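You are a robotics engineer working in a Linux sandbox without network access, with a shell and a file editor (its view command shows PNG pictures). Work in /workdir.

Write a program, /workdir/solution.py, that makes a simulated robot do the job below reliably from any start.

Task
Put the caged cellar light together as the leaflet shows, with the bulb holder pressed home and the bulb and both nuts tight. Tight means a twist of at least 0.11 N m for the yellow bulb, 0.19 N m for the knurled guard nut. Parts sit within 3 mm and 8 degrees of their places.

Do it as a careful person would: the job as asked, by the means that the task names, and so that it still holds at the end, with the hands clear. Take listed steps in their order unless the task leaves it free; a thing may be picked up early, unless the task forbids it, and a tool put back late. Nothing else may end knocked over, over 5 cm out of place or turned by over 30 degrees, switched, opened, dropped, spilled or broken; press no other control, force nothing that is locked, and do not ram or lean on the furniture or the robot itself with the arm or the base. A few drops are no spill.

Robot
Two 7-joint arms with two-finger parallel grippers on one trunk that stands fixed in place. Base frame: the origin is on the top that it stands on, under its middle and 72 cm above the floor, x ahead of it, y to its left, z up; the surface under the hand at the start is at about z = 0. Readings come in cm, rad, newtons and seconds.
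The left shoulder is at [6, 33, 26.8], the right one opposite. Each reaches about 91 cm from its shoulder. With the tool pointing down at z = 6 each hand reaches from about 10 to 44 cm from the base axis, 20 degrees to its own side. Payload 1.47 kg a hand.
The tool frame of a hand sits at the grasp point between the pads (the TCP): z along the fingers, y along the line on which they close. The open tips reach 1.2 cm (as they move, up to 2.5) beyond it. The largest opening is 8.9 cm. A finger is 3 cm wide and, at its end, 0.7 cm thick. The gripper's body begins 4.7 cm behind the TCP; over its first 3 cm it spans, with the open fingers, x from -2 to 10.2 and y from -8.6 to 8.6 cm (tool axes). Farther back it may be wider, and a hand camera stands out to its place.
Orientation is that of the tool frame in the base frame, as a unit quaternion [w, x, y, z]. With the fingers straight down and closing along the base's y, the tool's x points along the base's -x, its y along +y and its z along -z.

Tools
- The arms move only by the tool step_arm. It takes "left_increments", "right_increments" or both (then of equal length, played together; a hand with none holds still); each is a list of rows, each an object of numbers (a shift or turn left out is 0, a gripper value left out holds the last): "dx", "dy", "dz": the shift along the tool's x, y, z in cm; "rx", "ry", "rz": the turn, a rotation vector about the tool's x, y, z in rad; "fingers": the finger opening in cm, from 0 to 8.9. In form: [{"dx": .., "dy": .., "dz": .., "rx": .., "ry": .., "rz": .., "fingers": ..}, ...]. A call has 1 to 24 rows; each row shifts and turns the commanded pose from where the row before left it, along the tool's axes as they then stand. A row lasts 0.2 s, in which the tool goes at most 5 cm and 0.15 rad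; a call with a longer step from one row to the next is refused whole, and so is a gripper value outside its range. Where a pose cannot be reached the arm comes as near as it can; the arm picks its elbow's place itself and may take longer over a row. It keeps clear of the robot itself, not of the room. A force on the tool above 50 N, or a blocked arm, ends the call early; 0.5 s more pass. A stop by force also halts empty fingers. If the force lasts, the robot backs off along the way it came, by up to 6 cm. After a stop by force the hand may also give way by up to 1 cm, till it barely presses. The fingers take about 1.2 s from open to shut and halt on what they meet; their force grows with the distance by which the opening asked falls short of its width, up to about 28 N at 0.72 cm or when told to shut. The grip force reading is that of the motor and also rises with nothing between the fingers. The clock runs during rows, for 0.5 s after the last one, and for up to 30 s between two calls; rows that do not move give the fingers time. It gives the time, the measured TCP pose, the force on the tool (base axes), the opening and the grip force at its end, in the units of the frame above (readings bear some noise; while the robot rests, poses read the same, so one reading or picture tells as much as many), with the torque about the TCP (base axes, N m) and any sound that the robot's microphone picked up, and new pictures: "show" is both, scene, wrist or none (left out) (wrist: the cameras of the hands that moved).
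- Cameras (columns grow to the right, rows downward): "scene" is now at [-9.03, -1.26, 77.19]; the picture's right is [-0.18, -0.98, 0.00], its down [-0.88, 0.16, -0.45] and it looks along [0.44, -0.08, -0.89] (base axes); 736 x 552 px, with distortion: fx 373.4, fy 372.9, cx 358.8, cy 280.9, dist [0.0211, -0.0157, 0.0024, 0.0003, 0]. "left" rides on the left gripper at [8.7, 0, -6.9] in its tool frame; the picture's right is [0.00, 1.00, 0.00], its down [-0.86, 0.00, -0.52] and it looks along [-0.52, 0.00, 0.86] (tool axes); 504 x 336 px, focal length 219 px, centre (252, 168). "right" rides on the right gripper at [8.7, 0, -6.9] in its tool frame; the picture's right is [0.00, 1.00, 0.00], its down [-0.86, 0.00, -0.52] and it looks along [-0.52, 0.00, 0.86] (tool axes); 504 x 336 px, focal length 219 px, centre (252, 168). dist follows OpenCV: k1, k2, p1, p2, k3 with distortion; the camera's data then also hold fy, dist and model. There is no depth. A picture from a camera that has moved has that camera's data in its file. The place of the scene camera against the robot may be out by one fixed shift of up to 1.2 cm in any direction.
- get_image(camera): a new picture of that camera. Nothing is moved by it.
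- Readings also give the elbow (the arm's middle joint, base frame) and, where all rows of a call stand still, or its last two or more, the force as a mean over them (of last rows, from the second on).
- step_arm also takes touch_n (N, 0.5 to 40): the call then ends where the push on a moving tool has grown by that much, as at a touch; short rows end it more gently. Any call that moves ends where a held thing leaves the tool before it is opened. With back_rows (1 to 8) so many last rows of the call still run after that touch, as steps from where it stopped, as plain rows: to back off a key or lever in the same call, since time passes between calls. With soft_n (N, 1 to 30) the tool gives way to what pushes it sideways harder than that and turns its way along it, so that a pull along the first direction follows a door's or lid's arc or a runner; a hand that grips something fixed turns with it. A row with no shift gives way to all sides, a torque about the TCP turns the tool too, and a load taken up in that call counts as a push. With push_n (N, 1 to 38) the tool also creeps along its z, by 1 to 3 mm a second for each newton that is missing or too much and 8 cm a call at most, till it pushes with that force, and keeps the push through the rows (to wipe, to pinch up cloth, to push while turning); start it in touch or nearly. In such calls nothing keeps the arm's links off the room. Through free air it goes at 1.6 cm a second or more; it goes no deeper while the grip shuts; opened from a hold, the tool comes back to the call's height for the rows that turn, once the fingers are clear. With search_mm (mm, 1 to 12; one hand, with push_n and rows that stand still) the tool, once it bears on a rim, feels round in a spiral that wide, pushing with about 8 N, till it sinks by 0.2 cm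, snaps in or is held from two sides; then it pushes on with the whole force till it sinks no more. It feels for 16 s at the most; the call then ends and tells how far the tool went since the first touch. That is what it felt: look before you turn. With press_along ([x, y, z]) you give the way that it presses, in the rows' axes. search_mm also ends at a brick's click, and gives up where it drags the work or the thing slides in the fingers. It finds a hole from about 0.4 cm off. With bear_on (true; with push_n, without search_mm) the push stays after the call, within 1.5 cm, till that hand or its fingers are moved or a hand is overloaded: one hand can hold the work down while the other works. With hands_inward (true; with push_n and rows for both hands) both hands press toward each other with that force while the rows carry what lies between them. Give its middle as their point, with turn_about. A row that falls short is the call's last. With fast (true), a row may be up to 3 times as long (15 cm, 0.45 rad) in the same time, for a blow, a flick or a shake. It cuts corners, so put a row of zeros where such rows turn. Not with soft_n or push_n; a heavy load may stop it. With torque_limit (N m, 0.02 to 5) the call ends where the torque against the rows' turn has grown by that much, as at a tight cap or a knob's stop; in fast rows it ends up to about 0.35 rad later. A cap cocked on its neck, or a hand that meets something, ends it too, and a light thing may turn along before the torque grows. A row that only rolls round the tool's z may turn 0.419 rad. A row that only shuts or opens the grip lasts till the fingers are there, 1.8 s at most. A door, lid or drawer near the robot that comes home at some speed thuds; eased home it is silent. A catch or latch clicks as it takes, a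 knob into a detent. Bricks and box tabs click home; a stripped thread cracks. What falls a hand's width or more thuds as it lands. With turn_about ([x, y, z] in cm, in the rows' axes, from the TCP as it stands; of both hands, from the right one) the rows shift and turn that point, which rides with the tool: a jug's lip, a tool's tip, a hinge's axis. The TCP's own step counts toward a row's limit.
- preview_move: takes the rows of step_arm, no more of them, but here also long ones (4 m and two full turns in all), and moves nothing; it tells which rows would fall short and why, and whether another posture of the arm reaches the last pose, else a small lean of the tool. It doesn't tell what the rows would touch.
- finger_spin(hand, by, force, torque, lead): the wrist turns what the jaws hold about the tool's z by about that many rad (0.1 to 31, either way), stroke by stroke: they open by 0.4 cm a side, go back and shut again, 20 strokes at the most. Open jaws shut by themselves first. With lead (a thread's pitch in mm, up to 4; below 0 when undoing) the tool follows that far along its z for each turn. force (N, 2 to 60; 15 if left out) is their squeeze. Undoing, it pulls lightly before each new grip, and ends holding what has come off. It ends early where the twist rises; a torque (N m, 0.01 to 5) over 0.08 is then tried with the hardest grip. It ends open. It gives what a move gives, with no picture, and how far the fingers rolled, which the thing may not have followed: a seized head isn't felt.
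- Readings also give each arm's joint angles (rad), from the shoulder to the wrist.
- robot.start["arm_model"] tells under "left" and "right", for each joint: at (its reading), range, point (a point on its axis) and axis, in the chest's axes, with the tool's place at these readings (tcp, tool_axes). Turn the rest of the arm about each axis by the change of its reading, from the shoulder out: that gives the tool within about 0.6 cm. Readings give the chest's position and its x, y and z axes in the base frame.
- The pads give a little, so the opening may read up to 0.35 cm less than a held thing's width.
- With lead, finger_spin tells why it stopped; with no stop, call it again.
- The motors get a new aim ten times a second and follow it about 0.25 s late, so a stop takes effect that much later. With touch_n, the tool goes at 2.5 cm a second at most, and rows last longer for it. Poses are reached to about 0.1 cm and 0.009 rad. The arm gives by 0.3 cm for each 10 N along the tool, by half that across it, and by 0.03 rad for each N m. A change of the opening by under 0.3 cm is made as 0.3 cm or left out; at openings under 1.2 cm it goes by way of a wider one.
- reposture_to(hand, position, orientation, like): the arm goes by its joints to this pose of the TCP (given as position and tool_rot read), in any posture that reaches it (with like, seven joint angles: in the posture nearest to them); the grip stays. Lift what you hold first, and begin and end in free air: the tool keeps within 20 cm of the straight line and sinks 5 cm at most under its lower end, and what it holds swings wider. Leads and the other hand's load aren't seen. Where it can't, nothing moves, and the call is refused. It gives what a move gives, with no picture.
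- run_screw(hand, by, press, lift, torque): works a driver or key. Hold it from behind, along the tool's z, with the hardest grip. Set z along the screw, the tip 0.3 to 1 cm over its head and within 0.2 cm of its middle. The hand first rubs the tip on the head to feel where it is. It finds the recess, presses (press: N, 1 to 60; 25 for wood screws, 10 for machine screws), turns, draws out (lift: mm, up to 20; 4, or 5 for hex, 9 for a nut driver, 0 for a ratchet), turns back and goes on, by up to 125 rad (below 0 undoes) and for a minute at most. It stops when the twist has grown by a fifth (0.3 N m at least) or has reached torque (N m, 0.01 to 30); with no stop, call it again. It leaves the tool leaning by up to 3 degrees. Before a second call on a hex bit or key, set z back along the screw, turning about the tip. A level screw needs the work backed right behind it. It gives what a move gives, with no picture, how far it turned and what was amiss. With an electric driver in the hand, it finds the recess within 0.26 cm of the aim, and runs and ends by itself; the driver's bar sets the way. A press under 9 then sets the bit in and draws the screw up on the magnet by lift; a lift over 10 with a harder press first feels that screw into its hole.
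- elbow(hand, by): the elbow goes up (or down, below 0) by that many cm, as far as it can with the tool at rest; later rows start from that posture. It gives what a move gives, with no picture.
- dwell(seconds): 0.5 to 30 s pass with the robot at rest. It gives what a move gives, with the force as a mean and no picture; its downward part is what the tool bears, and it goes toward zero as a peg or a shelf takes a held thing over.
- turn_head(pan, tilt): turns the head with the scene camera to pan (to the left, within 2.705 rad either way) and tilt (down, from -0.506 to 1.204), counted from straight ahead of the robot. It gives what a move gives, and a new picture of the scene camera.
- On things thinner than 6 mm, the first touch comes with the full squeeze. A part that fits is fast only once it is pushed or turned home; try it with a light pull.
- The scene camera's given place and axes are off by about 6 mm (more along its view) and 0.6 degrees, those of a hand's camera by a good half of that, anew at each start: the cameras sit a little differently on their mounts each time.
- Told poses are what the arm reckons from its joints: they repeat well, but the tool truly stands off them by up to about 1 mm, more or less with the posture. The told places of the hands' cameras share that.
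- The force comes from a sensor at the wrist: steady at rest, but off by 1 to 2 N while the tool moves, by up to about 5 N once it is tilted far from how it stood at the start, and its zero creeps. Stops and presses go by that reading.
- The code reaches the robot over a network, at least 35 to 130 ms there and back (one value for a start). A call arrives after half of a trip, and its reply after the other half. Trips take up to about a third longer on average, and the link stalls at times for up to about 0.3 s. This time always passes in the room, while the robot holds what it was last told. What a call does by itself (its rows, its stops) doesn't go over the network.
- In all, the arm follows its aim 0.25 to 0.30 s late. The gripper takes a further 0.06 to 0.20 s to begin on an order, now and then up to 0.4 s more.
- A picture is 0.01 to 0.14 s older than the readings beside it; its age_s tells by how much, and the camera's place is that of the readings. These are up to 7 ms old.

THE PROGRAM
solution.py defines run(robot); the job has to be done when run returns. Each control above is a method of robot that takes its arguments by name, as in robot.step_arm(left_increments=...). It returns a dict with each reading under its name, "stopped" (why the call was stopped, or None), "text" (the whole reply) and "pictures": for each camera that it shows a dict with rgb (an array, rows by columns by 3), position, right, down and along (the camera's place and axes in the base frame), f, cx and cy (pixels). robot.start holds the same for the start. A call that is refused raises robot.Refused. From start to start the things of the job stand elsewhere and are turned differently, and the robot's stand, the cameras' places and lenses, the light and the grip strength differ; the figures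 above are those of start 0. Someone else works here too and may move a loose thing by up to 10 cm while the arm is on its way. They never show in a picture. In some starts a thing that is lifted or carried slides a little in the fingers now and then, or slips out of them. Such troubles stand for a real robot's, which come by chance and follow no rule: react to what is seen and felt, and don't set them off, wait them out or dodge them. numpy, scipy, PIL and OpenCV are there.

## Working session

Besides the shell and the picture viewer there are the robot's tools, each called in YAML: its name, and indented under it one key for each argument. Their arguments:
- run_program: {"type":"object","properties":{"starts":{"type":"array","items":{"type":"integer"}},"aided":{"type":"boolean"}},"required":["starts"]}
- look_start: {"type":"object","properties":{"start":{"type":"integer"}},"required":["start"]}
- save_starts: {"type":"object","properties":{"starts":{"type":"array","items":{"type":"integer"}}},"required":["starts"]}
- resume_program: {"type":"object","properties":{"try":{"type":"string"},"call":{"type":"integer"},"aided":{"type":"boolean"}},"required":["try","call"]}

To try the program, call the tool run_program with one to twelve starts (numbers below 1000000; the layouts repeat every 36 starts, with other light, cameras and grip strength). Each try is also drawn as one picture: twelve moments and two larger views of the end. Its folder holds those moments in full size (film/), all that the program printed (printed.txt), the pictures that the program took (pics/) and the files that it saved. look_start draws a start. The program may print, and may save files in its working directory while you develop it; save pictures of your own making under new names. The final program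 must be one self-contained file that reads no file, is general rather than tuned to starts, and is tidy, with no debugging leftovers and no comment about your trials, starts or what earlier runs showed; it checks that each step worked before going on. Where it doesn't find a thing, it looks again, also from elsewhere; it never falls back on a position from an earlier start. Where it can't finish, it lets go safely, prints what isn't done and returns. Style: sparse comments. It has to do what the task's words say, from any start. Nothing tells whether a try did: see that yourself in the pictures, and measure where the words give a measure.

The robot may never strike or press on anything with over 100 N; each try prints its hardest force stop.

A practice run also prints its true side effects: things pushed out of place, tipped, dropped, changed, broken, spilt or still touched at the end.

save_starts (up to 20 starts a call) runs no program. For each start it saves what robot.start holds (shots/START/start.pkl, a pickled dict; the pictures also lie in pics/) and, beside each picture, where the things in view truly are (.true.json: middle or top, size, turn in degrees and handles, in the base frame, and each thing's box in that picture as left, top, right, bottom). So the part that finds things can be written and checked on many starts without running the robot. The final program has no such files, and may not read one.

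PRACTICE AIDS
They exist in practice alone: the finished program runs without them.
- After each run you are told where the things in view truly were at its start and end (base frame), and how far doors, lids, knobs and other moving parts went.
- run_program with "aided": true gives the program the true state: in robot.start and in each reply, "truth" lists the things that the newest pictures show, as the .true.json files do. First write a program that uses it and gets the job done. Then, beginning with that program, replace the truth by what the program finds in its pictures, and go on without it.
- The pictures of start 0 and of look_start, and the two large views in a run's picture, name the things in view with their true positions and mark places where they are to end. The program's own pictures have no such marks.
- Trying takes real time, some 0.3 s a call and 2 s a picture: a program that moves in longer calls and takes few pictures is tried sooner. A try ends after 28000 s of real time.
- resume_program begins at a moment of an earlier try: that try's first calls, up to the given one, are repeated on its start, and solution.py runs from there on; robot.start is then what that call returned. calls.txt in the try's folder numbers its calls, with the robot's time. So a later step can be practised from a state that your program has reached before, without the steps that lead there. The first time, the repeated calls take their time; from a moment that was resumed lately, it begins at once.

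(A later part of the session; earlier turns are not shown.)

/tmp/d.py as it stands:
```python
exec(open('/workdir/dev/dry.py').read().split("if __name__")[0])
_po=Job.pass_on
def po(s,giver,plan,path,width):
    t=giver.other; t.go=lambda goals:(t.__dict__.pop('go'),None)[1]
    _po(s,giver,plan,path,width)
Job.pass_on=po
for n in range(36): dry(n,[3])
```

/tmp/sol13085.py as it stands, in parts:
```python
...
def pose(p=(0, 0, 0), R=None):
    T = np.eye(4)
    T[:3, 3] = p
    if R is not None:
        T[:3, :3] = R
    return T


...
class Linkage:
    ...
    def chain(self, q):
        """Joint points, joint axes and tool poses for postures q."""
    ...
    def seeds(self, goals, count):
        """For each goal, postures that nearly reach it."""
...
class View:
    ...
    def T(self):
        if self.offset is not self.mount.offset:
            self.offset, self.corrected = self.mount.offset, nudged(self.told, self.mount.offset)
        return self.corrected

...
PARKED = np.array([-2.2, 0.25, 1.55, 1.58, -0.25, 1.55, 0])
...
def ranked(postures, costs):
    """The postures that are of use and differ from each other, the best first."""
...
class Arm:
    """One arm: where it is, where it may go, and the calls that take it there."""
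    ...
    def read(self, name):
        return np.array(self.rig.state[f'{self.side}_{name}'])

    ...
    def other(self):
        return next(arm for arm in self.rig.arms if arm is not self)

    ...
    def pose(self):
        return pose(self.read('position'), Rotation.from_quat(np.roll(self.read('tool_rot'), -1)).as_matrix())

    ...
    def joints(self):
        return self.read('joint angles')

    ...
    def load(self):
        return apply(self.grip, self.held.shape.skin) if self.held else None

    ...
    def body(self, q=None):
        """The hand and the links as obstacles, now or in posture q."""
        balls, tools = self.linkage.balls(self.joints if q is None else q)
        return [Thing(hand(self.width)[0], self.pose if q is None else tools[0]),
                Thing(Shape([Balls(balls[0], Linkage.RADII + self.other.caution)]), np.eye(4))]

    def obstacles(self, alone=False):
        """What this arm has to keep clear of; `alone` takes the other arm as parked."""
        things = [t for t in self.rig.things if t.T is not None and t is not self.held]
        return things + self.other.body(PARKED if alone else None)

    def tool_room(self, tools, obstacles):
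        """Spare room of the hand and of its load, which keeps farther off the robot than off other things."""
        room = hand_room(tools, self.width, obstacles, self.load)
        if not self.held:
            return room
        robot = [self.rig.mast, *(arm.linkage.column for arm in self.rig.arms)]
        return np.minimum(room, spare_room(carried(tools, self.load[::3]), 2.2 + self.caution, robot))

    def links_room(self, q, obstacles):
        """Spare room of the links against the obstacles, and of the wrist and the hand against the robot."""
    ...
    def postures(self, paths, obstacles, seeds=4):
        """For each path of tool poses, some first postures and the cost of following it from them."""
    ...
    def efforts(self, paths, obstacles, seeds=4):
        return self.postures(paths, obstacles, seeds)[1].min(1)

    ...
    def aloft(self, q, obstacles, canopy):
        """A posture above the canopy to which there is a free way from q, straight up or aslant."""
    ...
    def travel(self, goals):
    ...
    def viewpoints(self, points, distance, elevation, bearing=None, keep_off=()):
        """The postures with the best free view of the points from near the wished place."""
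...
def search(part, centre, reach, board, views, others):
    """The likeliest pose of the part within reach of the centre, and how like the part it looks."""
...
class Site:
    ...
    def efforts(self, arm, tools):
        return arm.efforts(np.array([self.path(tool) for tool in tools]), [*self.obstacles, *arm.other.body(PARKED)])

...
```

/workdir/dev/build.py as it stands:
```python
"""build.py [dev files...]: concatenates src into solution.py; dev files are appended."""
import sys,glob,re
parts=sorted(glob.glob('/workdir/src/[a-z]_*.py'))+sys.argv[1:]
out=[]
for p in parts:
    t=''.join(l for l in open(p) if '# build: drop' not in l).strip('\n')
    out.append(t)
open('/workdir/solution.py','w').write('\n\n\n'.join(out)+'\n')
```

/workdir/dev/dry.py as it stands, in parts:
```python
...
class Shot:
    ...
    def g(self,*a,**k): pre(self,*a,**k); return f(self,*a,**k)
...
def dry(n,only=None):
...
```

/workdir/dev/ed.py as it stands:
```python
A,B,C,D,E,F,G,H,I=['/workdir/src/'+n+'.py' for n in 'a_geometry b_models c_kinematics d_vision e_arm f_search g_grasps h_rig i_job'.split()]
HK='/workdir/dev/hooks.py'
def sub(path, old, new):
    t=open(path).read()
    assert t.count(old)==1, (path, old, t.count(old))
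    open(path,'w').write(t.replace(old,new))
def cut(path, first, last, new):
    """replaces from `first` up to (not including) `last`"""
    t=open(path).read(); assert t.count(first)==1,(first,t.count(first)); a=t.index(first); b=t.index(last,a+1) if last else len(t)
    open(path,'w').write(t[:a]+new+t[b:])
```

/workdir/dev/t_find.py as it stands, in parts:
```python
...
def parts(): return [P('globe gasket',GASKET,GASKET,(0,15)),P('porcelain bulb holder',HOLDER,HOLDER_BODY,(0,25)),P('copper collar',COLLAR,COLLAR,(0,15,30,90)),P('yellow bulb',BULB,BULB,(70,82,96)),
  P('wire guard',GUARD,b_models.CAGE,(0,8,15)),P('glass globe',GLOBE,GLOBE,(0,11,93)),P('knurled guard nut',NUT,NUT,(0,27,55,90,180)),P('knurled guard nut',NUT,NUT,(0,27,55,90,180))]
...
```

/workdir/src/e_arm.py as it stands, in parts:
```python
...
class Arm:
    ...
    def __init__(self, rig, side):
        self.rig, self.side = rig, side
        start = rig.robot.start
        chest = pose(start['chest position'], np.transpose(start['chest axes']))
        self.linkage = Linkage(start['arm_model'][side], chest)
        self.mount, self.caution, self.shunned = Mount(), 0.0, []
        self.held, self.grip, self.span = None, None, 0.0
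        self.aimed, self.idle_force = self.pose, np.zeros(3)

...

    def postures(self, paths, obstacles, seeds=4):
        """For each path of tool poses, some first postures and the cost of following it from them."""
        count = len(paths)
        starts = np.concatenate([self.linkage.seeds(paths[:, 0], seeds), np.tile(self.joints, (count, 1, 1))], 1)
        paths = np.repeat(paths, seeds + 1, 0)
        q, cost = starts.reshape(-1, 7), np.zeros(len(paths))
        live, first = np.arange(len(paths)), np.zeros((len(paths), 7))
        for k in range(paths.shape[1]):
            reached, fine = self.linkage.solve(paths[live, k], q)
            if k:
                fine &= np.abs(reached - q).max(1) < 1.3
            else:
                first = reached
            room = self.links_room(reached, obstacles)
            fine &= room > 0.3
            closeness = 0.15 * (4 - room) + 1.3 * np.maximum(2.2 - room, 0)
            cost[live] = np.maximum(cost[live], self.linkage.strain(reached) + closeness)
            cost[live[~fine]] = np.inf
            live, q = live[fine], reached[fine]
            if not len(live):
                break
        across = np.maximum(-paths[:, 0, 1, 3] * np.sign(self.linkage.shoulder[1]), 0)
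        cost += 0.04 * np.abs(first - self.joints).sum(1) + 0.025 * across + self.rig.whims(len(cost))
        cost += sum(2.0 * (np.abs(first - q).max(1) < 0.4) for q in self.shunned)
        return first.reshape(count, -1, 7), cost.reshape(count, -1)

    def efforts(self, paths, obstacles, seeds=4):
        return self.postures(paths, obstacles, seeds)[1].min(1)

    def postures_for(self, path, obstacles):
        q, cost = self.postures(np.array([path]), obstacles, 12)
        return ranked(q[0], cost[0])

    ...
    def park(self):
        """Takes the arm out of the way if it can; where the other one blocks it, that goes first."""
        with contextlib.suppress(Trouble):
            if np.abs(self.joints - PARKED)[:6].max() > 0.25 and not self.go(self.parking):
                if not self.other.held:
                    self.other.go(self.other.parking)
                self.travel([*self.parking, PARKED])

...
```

```bash
cd /workdir && export OMP_NUM_THREADS=1 OPENBLAS_NUM_THREADS=1 && cat src/c_kinematics.py && cat > /tmp/t3.py <<'EOF'
import sys; sys.argv=['x']; __name__='m'
exec(open('/workdir/dev/dry.py').read())
ATTEMPTS=1
_pc2=plan_carry
def plan_carry(rig,part,aside=False):
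    p,f=_pc2(rig,part); print('PLAN',p.arm.side,part.middle,part.axis,'->',p.there.T[:3,3],p.there.T[:3,2],f,'board',rig.board.T[:3,3])
    ob=[*p.there.obstacles,*p.arm.other.body(PARKED)]
    for s in 4,12:
        q,c=p.arm.postures(np.array([p.place]),ob,s); print(c[0]); print(q[0][np.isfinite(c[0])],p.arm.links_room(q[0][np.isfinite(c[0])],ob))
    print(p.place[1], p.arm.joints)
    return p,f
_pf=Arm.postures_for
def pf(s,path,ob):
    r=_pf(s,path,ob)
    if s.held: print('PF',len(r),s.other.joints)
    return r
Arm.postures_for=pf
dry(28,[4])
EOF
python /tmp/t3.py
```

```text
from b_models import *  # build: drop


class Linkage:
    """Kinematics of one arm, for many postures at once."""
    RADII = np.array([8.8, 7.8, 6.5, 6.5, 7.5, 6.0, 5.5, 5.5, 5.5, 6.8, 4.8, 4.8, 5.3])

    def __init__(self, model, chest):
        self.rest, self.range = np.array(model['at']), np.array(model['range'])
        self.points, self.axes = apply(chest, model['point']), unit(np.array(model['axis']) @ chest[:3, :3].T)
        u, _, v = np.linalg.svd(np.array(model['tool_axes']).T)
        self.tool = chest @ pose(model['tcp'], u @ v)
        self.cross = np.array([np.cross(np.eye(3), a) for a in self.axes])
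        self.shoulder = self.points[1]
        self.column = Thing(Shape([rod(6.5, 0, self.shoulder[2] + 6)]), pose(self.shoulder * (1, 1, 0)))
        rng = np.random.default_rng(0)
        stock = rng.uniform((0, -1.3, -1.1, 0.3, -2.7, -1.3, 0), (0, 1.3, 1.1, 3.0, 2.7, 2.7, 0), (30000, 7))
        T = self.chain(stock)[2]
        self.stock = stock[(T[:, 2, 2] < 0.3) & (T[:, 2, 3] > -3) & (T[:, 2, 3] < 50)]
        self.stock_bearings, self.stock_keys = self.keys(self.chain(self.stock)[2])

    def chain(self, q):
        """Joint points, joint axes and tool poses for postures q."""
        a = (np.atleast_2d(q) - self.rest)[..., None, None]
        turns = np.eye(3) + np.sin(a) * self.cross + (1 - np.cos(a)) * (self.cross @ self.cross)
        points, axes = np.empty((2, len(a), 7, 3))
        R, p = turns[:, 0], self.points[0]
        points[:, 0], axes[:, 0] = p, self.axes[0]
        for k in range(1, 7):
            p = p + R @ (self.points[k] - self.points[k - 1])
            points[:, k], axes[:, k] = p, R @ self.axes[k]
            R = R @ turns[:, k]
        return points, axes, poses(p + R @ (self.tool[:3, 3] - self.points[6]), R @ self.tool[:3, :3])

    def balls(self, q):
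        """Centres of the spheres that cover the links, and the tool poses."""
        points, axes, T = self.chain(q)
        shoulder, top, elbow, wrist = points[:, 1], points[:, 2], points[:, 3], points[:, 5]
        forearm = axes[:, 4] * np.sum(axes[:, 4] * (wrist - elbow), 1, keepdims=True)
        return np.stack([*(shoulder + s * (top - shoulder) + aside * axes[:, 1]
                           for s, aside in ((0, 6), (0.25, 5.5), (0.55, 1.5), (0.85, 0))), elbow - 3 * axes[:, 3],
                         *(wrist - s * forearm for s in (0.8, 0.6, 0.4)),
                         *(wrist - s * forearm + 1.5 * axes[:, 5] for s in (0.2, 0)),
                         *(T[:, :3, 3] - back * T[:, :3, 2] for back in (26, 21.5, 17.5))], 1), T

    def keys(self, T):
        """The bearing of each pose from the shoulder, and what is left of the pose without it and the roll."""
        p, z = T[:, :3, 3] - 20 * T[:, :3, 2] - self.shoulder, T[:, :3, 2]
        bearing = np.arctan2(p[:, 1], p[:, 0])
        c, s = np.cos(bearing), np.sin(bearing)
        return bearing, np.c_[np.hypot(p[:, 0], p[:, 1]) / 20, p[:, 2] / 20,
                              c * z[:, 0] + s * z[:, 1], c * z[:, 1] - s * z[:, 0], z[:, 2]]

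    def seeds(self, goals, count):
        """For each goal, postures that nearly reach it."""
        bearings, keys = self.keys(goals)
        gaps = (self.stock_keys ** 2).sum(1) - 2 * keys @ self.stock_keys.T
        nearest = np.argpartition(gaps, count, 1)[:, :count]
        q = self.stock[nearest]
        q[..., 0] = wrapped((bearings[:, None] - self.stock_bearings[nearest]) * self.axes[0, 2])
        q, goals = q.reshape(-1, 7), np.repeat(goals, count, 0)
        _, axes, T = self.chain(q)
        now, wanted = T[:, :3, 0], goals[:, :3, 0]
        q[:, 6] = np.arctan2(np.sum(np.cross(now, wanted) * axes[:, 6], 1), np.sum(now * wanted, 1))
        return np.clip(q, *self.range.T).reshape(-1, count, 7)

    def solve(self, goals, seeds, rounds=20, margin=0.08):
        """Postures near the seeds that reach the goal poses, and which of them do."""
        q = np.array(np.atleast_2d(seeds), float)
        goals = np.broadcast_to(goals, (len(q), 4, 4))
        low, high = self.range[:, 0] + margin, self.range[:, 1] - margin
        done, live = np.zeros(len(q), bool), np.arange(len(q))
        while len(live) and rounds:
            rounds -= 1
            points, axes, T = self.chain(q[live])
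            miss = np.c_[(goals[live, :3, 3] - T[:, :3, 3]) / 30,
                         Rotation.from_matrix(goals[live, :3, :3] @ T[:, :3, :3].transpose(0, 2, 1)).as_rotvec()]
            size = np.linalg.norm(miss, axis=1)
            far = size > 5e-4
            done[live[~far]] = True
            live, miss, size = live[far], miss[far], size[far]
            J = np.concatenate([np.cross(axes, T[:, None, :3, 3] - points) / 30, axes], 2)[far]
            free = np.clip(np.minimum(q[live] - low, high - q[live]) / 0.4, 0.03, 1)[..., None]
            A = J.transpose(0, 2, 1) @ (J * free) + (1e-4 + 0.02 * size ** 2)[:, None, None] * np.eye(6)
            step = (J * free @ np.linalg.solve(A, miss[..., None]))[..., 0]
            step *= 0.7 / np.abs(step).max(1, keepdims=True, initial=0.7)
            q[live] = np.clip(q[live] + step, low, high)
        return q, done

    def strain(self, q):
        """How awkward the postures are: joints near their ends, the elbow low or swung out."""
        spare = np.minimum(q - self.range[:, 0], self.range[:, 1] - q)
        return 5 * (np.maximum(0.55 - spare, 0) ** 2).sum(-1) + 0.25 * q[:, 1] ** 2 + 0.15 * q[:, 2] ** 2
PLAN left [7.67 7.79 3.26] [-1.   -0.05 -0.05] -> [  2.65 -15.12   3.52] [ 1.    0.   -0.06] False board [26.23 -6.12 -0.01]
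[ inf  inf  inf  inf 2.91]
[[ 0.97  0.67  0.95  1.81 -0.88  1.48  2.19]] [0.96]
[ inf  inf  inf  inf  inf  inf  inf  inf  inf  inf  inf  inf 2.91]
[[ 0.97  0.67  0.95  1.81 -0.88  1.48  2.19]] [0.96]
[[  0.9   -0.02   0.44   6.26]
 [ -0.13  -0.97   0.22 -15.29]
 [  0.43  -0.26  -0.87   3.93]
 [  0.     0.     0.     1.  ]] [ 0.78 -0.28  0.26  2.46  0.34  1.32  0.52]
PF 0 [-2.2   0.25  1.55  1.58 -0.25  1.55 -2.41]
PF 3 [-2.2   0.25  1.55  1.58 -0.25  1.55 -2.41]
28 gl[l27/29 c6.3->0 !left noway*2 L10/14/16 FAILED 13s] t46 n24 p4 cpu13
```

```bash
cd /workdir && cat > /tmp/e6.py <<'EOF'
exec(open('/workdir/dev/ed.py').read())
cut(E,"    def postures(self, paths, obstacles, seeds=4):","        q, cost = starts",'''    def postures(self, paths, obstacles, seeds=4, hints=()):
        """For each path of tool poses, some first postures and the cost of following it from them."""
        count = len(paths)
        starts = np.hstack([self.linkage.seeds(paths[:, 0], seeds), np.tile([self.joints, *hints], (count, 1, 1))])
        paths = np.repeat(paths, starts.shape[1], 0)
''')
cut(E,"    def efforts(self, paths, obstacles, seeds=4):","        return ranked(q[0], cost[0])",'''    def efforts(self, paths, obstacles):
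        self.planned_from = self.joints
        return self.postures(paths, obstacles)[1].min(1)

    def postures_for(self, path, obstacles):
        q, cost = self.postures(np.array([path]), obstacles, 12, [self.planned_from])
''')
sub(E,"self.aimed, self.idle_force = self.pose, np.zeros(3)","self.aimed, self.idle_force, self.planned_from = self.pose, np.zeros(3), self.joints")
EOF
python /tmp/e6.py && grep -n "efforts(" src/*.py && export OMP_NUM_THREADS=1 OPENBLAS_NUM_THREADS=1 && (python dev/dry.py $(seq 0 2 35) > /tmp/d1.txt 2>&1 & python dev/dry.py $(seq 1 2 35) > /tmp/d2.txt 2>&1 ; wait; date)
```

```text
src/e_arm.py:180:    def efforts(self, paths, obstacles):
src/g_grasps.py:101:    def efforts(self, arm, tools):
src/g_grasps.py:102:        return arm.efforts(np.array([self.path(tool) for tool in tools]), [*self.obstacles, *arm.other.body(PARKED)])
src/g_grasps.py:119:                effort[:, 0, rolls] = [self.efforts(arm, tools[cost[:, rolls].argmin(0), rolls]) for arm in self.arms]
src/g_grasps.py:150:            if np.isinf(here.efforts(here.arms[a], [picks[grasp, roll]])):
src/g_grasps.py:152:            elif np.isinf(there.efforts(here.arms[a], [places[grasp, last]])):
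src/g_grasps.py:250:    totals = np.array([costs[free] + arm.efforts(paths[free], [*obstacles, *arm.other.body(PARKED)])
Still running in the background as job /tmp/bash_jobs.1000/61fa19b39831 (pid 13118).
```

```bash
cd /workdir && cat /tmp/d1.txt /tmp/d2.txt | sort -n | python -c "
import sys,re
L=H=0
for l in sys.stdin:
    n=l.split()[0]; L+=len(re.findall(r'[\[ ]L\d',l)); H+=len(re.findall(r'[\[ ]H\d',l))
    bad=[m for m in re.findall(r'\w\w\[[^\]]*\]',l) if re.search('!|FAILED|SHORT|links|hand -|swing|NOWATCH|ASIDE',m)]
    print(n,l.split(']')[-1].strip(),*bad)
print(L,H)"
```

```text
0 t676 n384 p119 cpu85
1 t548 n321 p111 cpu51
2 t583 n333 p111 cpu68
3 t560 n320 p111 cpu56
4 t609 n363 p116 cpu85
5 t548 n320 p111 cpu68
6 t555 n322 p111 cpu60
7 t563 n319 p111 cpu71
8 t586 n328 p111 cpu55
9 t599 n344 p116 cpu68
10 t590 n338 p111 cpu53
11 t570 n338 p110 cpu70
12 t558 n328 p111 cpu54
13 t731 n418 p127 cpu93 ga[L19/26/35 detX(2s)*7 noroutel1(2s)*3 noroutel0(2s)*4 ASIDE L25/34/32 detX(3s) noroutel1(3s) !left noway L23/34/57 L26/34/47 det3 w28,46,91 detX*2 norouter1(1s) norouter0(1s) det2 27s]
14 t592 n342 p111 cpu45
15 t557 n324 p110 cpu48
16 t630 n362 p116 cpu58
17 t643 n372 p111 cpu71 bu[l37/45 c3.6 L14/17/26 detX*12 norouter1(1s)*6 norouter0(1s)*6 !right noway NOWATCH l120 20s]
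18 t623 n353 p114 cpu55
19 t557 n318 p111 cpu41
20 t575 n332 p111 cpu44
21 t551 n317 p111 cpu42
22 t649 n377 p114 cpu66
23 t606 n353 p114 cpu49
24 t622 n355 p116 cpu57
25 t609 n354 p114 cpu52
26 t595 n339 p111 cpu45 ga[L22/27/38 det2 w28,46,91 hand -0.4 det1 3s]
27 t588 n336 p116 cpu52
28 t678 n389 p119 cpu80
29 t551 n321 p110 cpu51
30 t551 n320 p111 cpu40
31 t546 n318 p110 cpu48
32 t622 n354 p116 cpu50
33 t539 n314 p111 cpu44
34 t518 n306 p111 cpu45
35 t589 n331 p111 cpu47
281 27
```

```bash
cd /workdir && export OMP_NUM_THREADS=1 OPENBLAS_NUM_THREADS=1 && cat > /tmp/t3.py <<'EOF'
import sys; sys.argv=['x']; __name__='m'
exec(open('/workdir/dev/dry.py').read())
_r2=Arm.route
def rr(s,goal,can):
    r=_r2(s,goal,can)
    if not r and len(can)<2:
        ob=s.obstacles(); g=s.linkage.chain(goal)[2]
        print(' route',s.side,len(can),bool(r),'from',s.joints,s.pose[:3,3],'room',s.links_room(s.joints[None],ob),s.tool_room(s.pose[None],ob),'to',goal,g[0,:3,3],s.links_room(goal[None],ob),s.tool_room(g,ob),
          [(s.aloft(s.joints,ob,c) is not None,s.aloft(goal,ob,c) is not None) for c in can],'other',s.other.joints,s.other.pose[:3,3])
    return r
Arm.route=rr
dry(17,[0,1,2]); dry(13,[0,1,2,3])
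EOF
(python /tmp/dry_old.py 13:0123 17:012 26:0123 > /tmp/d1.txt & python /tmp/t3.py > /tmp/d2.txt; wait; cat /tmp/d1.txt /tmp/d2.txt)
```

```text
13 ho[r0/0 c0.7 H15/18/36 det1*2 w24,36,105 6s] co[l14/15 c3.6 H16/22/35 det1*2 w29,48,30 5s] bu[r21/37 c5.0->0 H21/34/66 l16/16 c3.9->0 H14/21/32 r37/44 c3.0 H15/20/36 det2 w24,37,38 det3 r120 21s] ga[H20/26/35 detX*5 noroutel1(1s)*2 noroutel0(1s) ASIDE H25/34/32 detX(2s)*6 noroutel1(2s)*3 noroutel0(2s)*3 !left noway H23/34/57 H26/34/47 det3*2 low w28,46,91 norouter1(1s) norouter0(1s) 24s] t444 n266 p67 cpu56
17 ho[r0/0 c0.7 H15/18/36 det1*2 w24,36,145 5s] co[l0/0 c1.2 H15/17/33 w33,25,9 3s] bu[l37/45 c3.6 H16/23/32 detX*12 norouter1(1s)*6 norouter0(1s)*6 !right noway NOWATCH l120 19s] t196 n117 p32 cpu27
26 ho[r0/0 c0.9 H15/18/36 det1*2 w28,35,89 6s] co[r0/0 c1.1 H14/16/28 w28,37,90 2s] bu[r36/44 c2.9 H17/22/46 det2*2 w33,24,89 r120 7s] ga[H22/27/38 det3 w28,46,91 hand -0.4 det1 3s] t263 n161 p51 cpu17
 route right 1 False from [-2.2   0.25  1.55  1.58 -0.25  1.55  1.  ] [ 38.36 -68.96  37.56] room [4.] [2.] to [ 1.21  0.18 -0.96  1.98  0.46  1.61  0.45] [ 39.14 -13.88  21.02] [2.81] [2.] [(True, True)] other [ 1.14  0.36  0.27  1.84 -0.83  1.4   2.28] [ 30.46 -11.44  18.11]
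 route right 1 False from [-2.2   0.25  1.55  1.58 -0.25  1.55  1.  ] [ 38.36 -68.96  37.56] room [4.] [2.] to [ 1.36 -0.8  -1.15  2.38 -0.12  1.25  1.48] [ 37.14 -21.23  23.13] [4.] [2.] [(True, True)] other [ 1.14  0.36  0.27  1.84 -0.83  1.4   2.28] [ 30.46 -11.44  18.11]
 route right 0 False from [-2.2   0.25  1.55  1.58 -0.25  1.55  1.  ] [ 38.36 -68.96  37.56] room [4.] [2.] to [ 1.21  0.18 -0.96  1.98  0.46  1.61  0.45] [ 39.14 -13.88  21.02] [2.81] [2.] [] other [ 1.14  0.36  0.27  1.84 -0.83  1.4   2.28] [ 30.46 -11.44  18.11]
 route right 0 False from [-2.2   0.25  1.55  1.58 -0.25  1.55  1.  ] [ 38.36 -68.96  37.56] room [4.] [2.] to [ 1.36 -0.8  -1.15  2.38 -0.12  1.25  1.48] [ 37.14 -21.23  23.13] [4.] [2.] [] other [ 1.14  0.36  0.27  1.84 -0.83  1.4   2.28] [ 30.46 -11.44  18.11]
 route right 1 False from [-1.86  0.34  1.37  1.22 -0.35  1.83  1.05] [ 38.36 -68.96  45.56] room [3.74] [2.] to [ 1.21  0.18 -0.96  1.98  0.46  1.61  0.45] [ 39.14 -13.88  21.02] [2.81] [2.] [(True, True)] other [ 1.14  0.36  0.27  1.84 -0.83  1.4   2.28] [ 30.46 -11.44  18.11]
 route right 1 False from [-1.86  0.34  1.37  1.22 -0.35  1.83  1.05] [ 38.36 -68.96  45.56] room [3.74] [2.] to [ 1.36 -0.8  -1.15  2.38 -0.12  1.25  1.48] [ 37.14 -21.23  23.13] [4.] [2.] [(True, True)] other [ 1.14  0.36  0.27  1.84 -0.83  1.4   2.28] [ 30.46 -11.44  18.11]
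 route right 0 False from [-1.86  0.34  1.37  1.22 -0.35  1.83  1.05] [ 38.36 -68.96  45.56] room [3.74] [2.] to [ 1.21  0.18 -0.96  1.98  0.46  1.61  0.45] [ 39.14 -13.88  21.02] [2.81] [2.] [] other [ 1.14  0.36  0.27  1.84 -0.83  1.4   2.28] [ 30.46 -11.44  18.11]
 route right 0 False from [-1.86  0.34  1.37  1.22 -0.35  1.83  1.05] [ 38.36 -68.96  45.56] room [3.74] [2.] to [ 1.36 -0.8  -1.15  2.38 -0.12  1.25  1.48] [ 37.14 -21.23  23.13] [4.] [2.] [] other [ 1.14  0.36  0.27  1.84 -0.83  1.4   2.28] [ 30.46 -11.44  18.11]
 route right 1 False from [-1.77  0.31  1.36  1.   -0.34  2.05  1.07] [ 36.65 -64.86  52.21] room [3.28] [2.] to [ 1.21  0.18 -0.96  1.98  0.46  1.61  0.45] [ 39.14 -13.88  21.02] [2.81] [2.] [(True, True)] other [ 1.14  0.36  0.27  1.84 -0.83  1.4   2.28] [ 30.46 -11.44  18.11]
 route right 1 False from [-1.77  0.31  1.36  1.   -0.34  2.05  1.07] [ 36.65 -64.86  52.21] room [3.28] [2.] to [ 1.36 -0.8  -1.15  2.38 -0.12  1.25  1.48] [ 37.14 -21.23  23.13] [4.] [2.] [(True, True)] other [ 1.14  0.36  0.27  1.84 -0.83  1.4   2.28] [ 30.46 -11.44  18.11]
 route right 0 False from [-1.77  0.31  1.36  1.   -0.34  2.05  1.07] [ 36.65 -64.86  52.21] room [3.28] [2.] to [ 1.21  0.18 -0.96  1.98  0.46  1.61  0.45] [ 39.14 -13.88  21.02] [2.81] [2.] [] other [ 1.14  0.36  0.27  1.84 -0.83  1.4   2.28] [ 30.46 -11.44  18.11]
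 route right 0 False from [-1.77  0.31  1.36  1.   -0.34  2.05  1.07] [ 36.65 -64.86  52.21] room [3.28] [2.] to [ 1.36 -0.8  -1.15  2.38 -0.12  1.25  1.48] [ 37.14 -21.23  23.13] [4.] [2.] [] other [ 1.14  0.36  0.27  1.84 -0.83  1.4   2.28] [ 30.46 -11.44  18.11]
17 ho[r0/0 c0.7 L8/8/16 det2*2 w24,36,145 6s] co[l0/0 c1.2 L14/17/29 w33,25,9 3s] bu[l37/45 c3.6 L14/17/26 detX*12 norouter1(1s)*6 norouter0(1s)*6 !right noway NOWATCH l120 19s] t194 n114 p32 cpu29
 route left 1 False from [-2.2   0.25  1.55  1.58 -0.25  1.55 -1.14] [38.36 68.94 37.59] room [4.] [2.] to [ 0.89  0.66  1.03  1.93 -1.54  2.15 -2.24] [ 23.41 -12.7   24.26] [0.92] [2.] [(True, True)] other [-1.81  0.34  2.54  2.12 -0.12  1.42 -0.99] [ 34.89 -10.26  28.92]
13 ho[r0/0 c0.7 L8/8/16 det1 w24,36,105 det2 5s] co[l14/15 c3.6 L10/11/18 det1*2 w29,48,30 4s] bu[r21/37 c5.0->0 L21/34/66 l16/16 c3.9->0 L9/11/12 r37/44 c3.0 L13/16/34 det2*2 w24,37,38 r120 21s] ga[L19/26/35 detX noroutel1(1s) det4 low w28,46,115 5s] t361 n219 p61 cpu37
```

```bash
cd /workdir && export OMP_NUM_THREADS=1 OPENBLAS_NUM_THREADS=1 && cat > /tmp/e7.py <<'EOF'
exec(open('/workdir/dev/ed.py').read())
sub(I,"""        with contextlib.suppress(Trouble):
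            watcher.travel(watcher.viewpoints(points, 23, 32, bearings, in_use))
            return watcher
""","""        for wish in bearings, None:
            with contextlib.suppress(Trouble):
                watcher.travel(watcher.viewpoints(points, 23, 32, wish, in_use))
                return watcher
""")
EOF
python /tmp/e7.py; cat > /tmp/t4.py <<'EOF'
import sys; sys.argv=['x']; __name__='m'
exec(open('/workdir/dev/dry.py').read())
ATTEMPTS=5
d=pickle.load(open('/workdir/runs/058_start98/dump_plan_205.pkl','rb'))
_s=setup
def setup(n):
    job=_s(n); job.parts[2].T=d['parts'][2][0]; return job
dry(26,[2,3,4])
EOF
(python dev/dry.py 17:012 > /tmp/d1.txt & python /tmp/t4.py > /tmp/d2.txt; wait; cat /tmp/d1.txt /tmp/d2.txt)
```

```text
17 ho[r0/0 c0.7 L8/8/16 det2*2 w24,36,145 6s] co[l0/0 c1.2 L14/17/29 w33,25,9 3s] bu[l37/45 c3.6 L14/17/26 detX*13 norouter1(1s)*7 norouter0(1s)*6 !right noway w28,36,90 l120 20s] t196 n115 p35 cpu29
26 bu[!no hand can take bulb as it lies !no hand gets at bulb r0/0 c1.1->0 H16/19/81 l40/37 c6.1->1 det2*2 H17/28/54 detX noroutel1(1s) r37/44 c3.9 L14/16/40 w33,24,59 r120 37s] ga[det1 L21/27/42 det2 w28,46,99 2s] gl[r0/0 c0.3 L13/17/38 w28,45,130 4s] t339 n191 p55 cpu43
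```

```bash
cd /workdir && python dev/build.py dev/hooks.py && python -c "import ast;ast.parse(open('solution.py').read())" && rm -rf /tmp/src_059 && cp -r src /tmp/src_059
```

```text
(no output)
```

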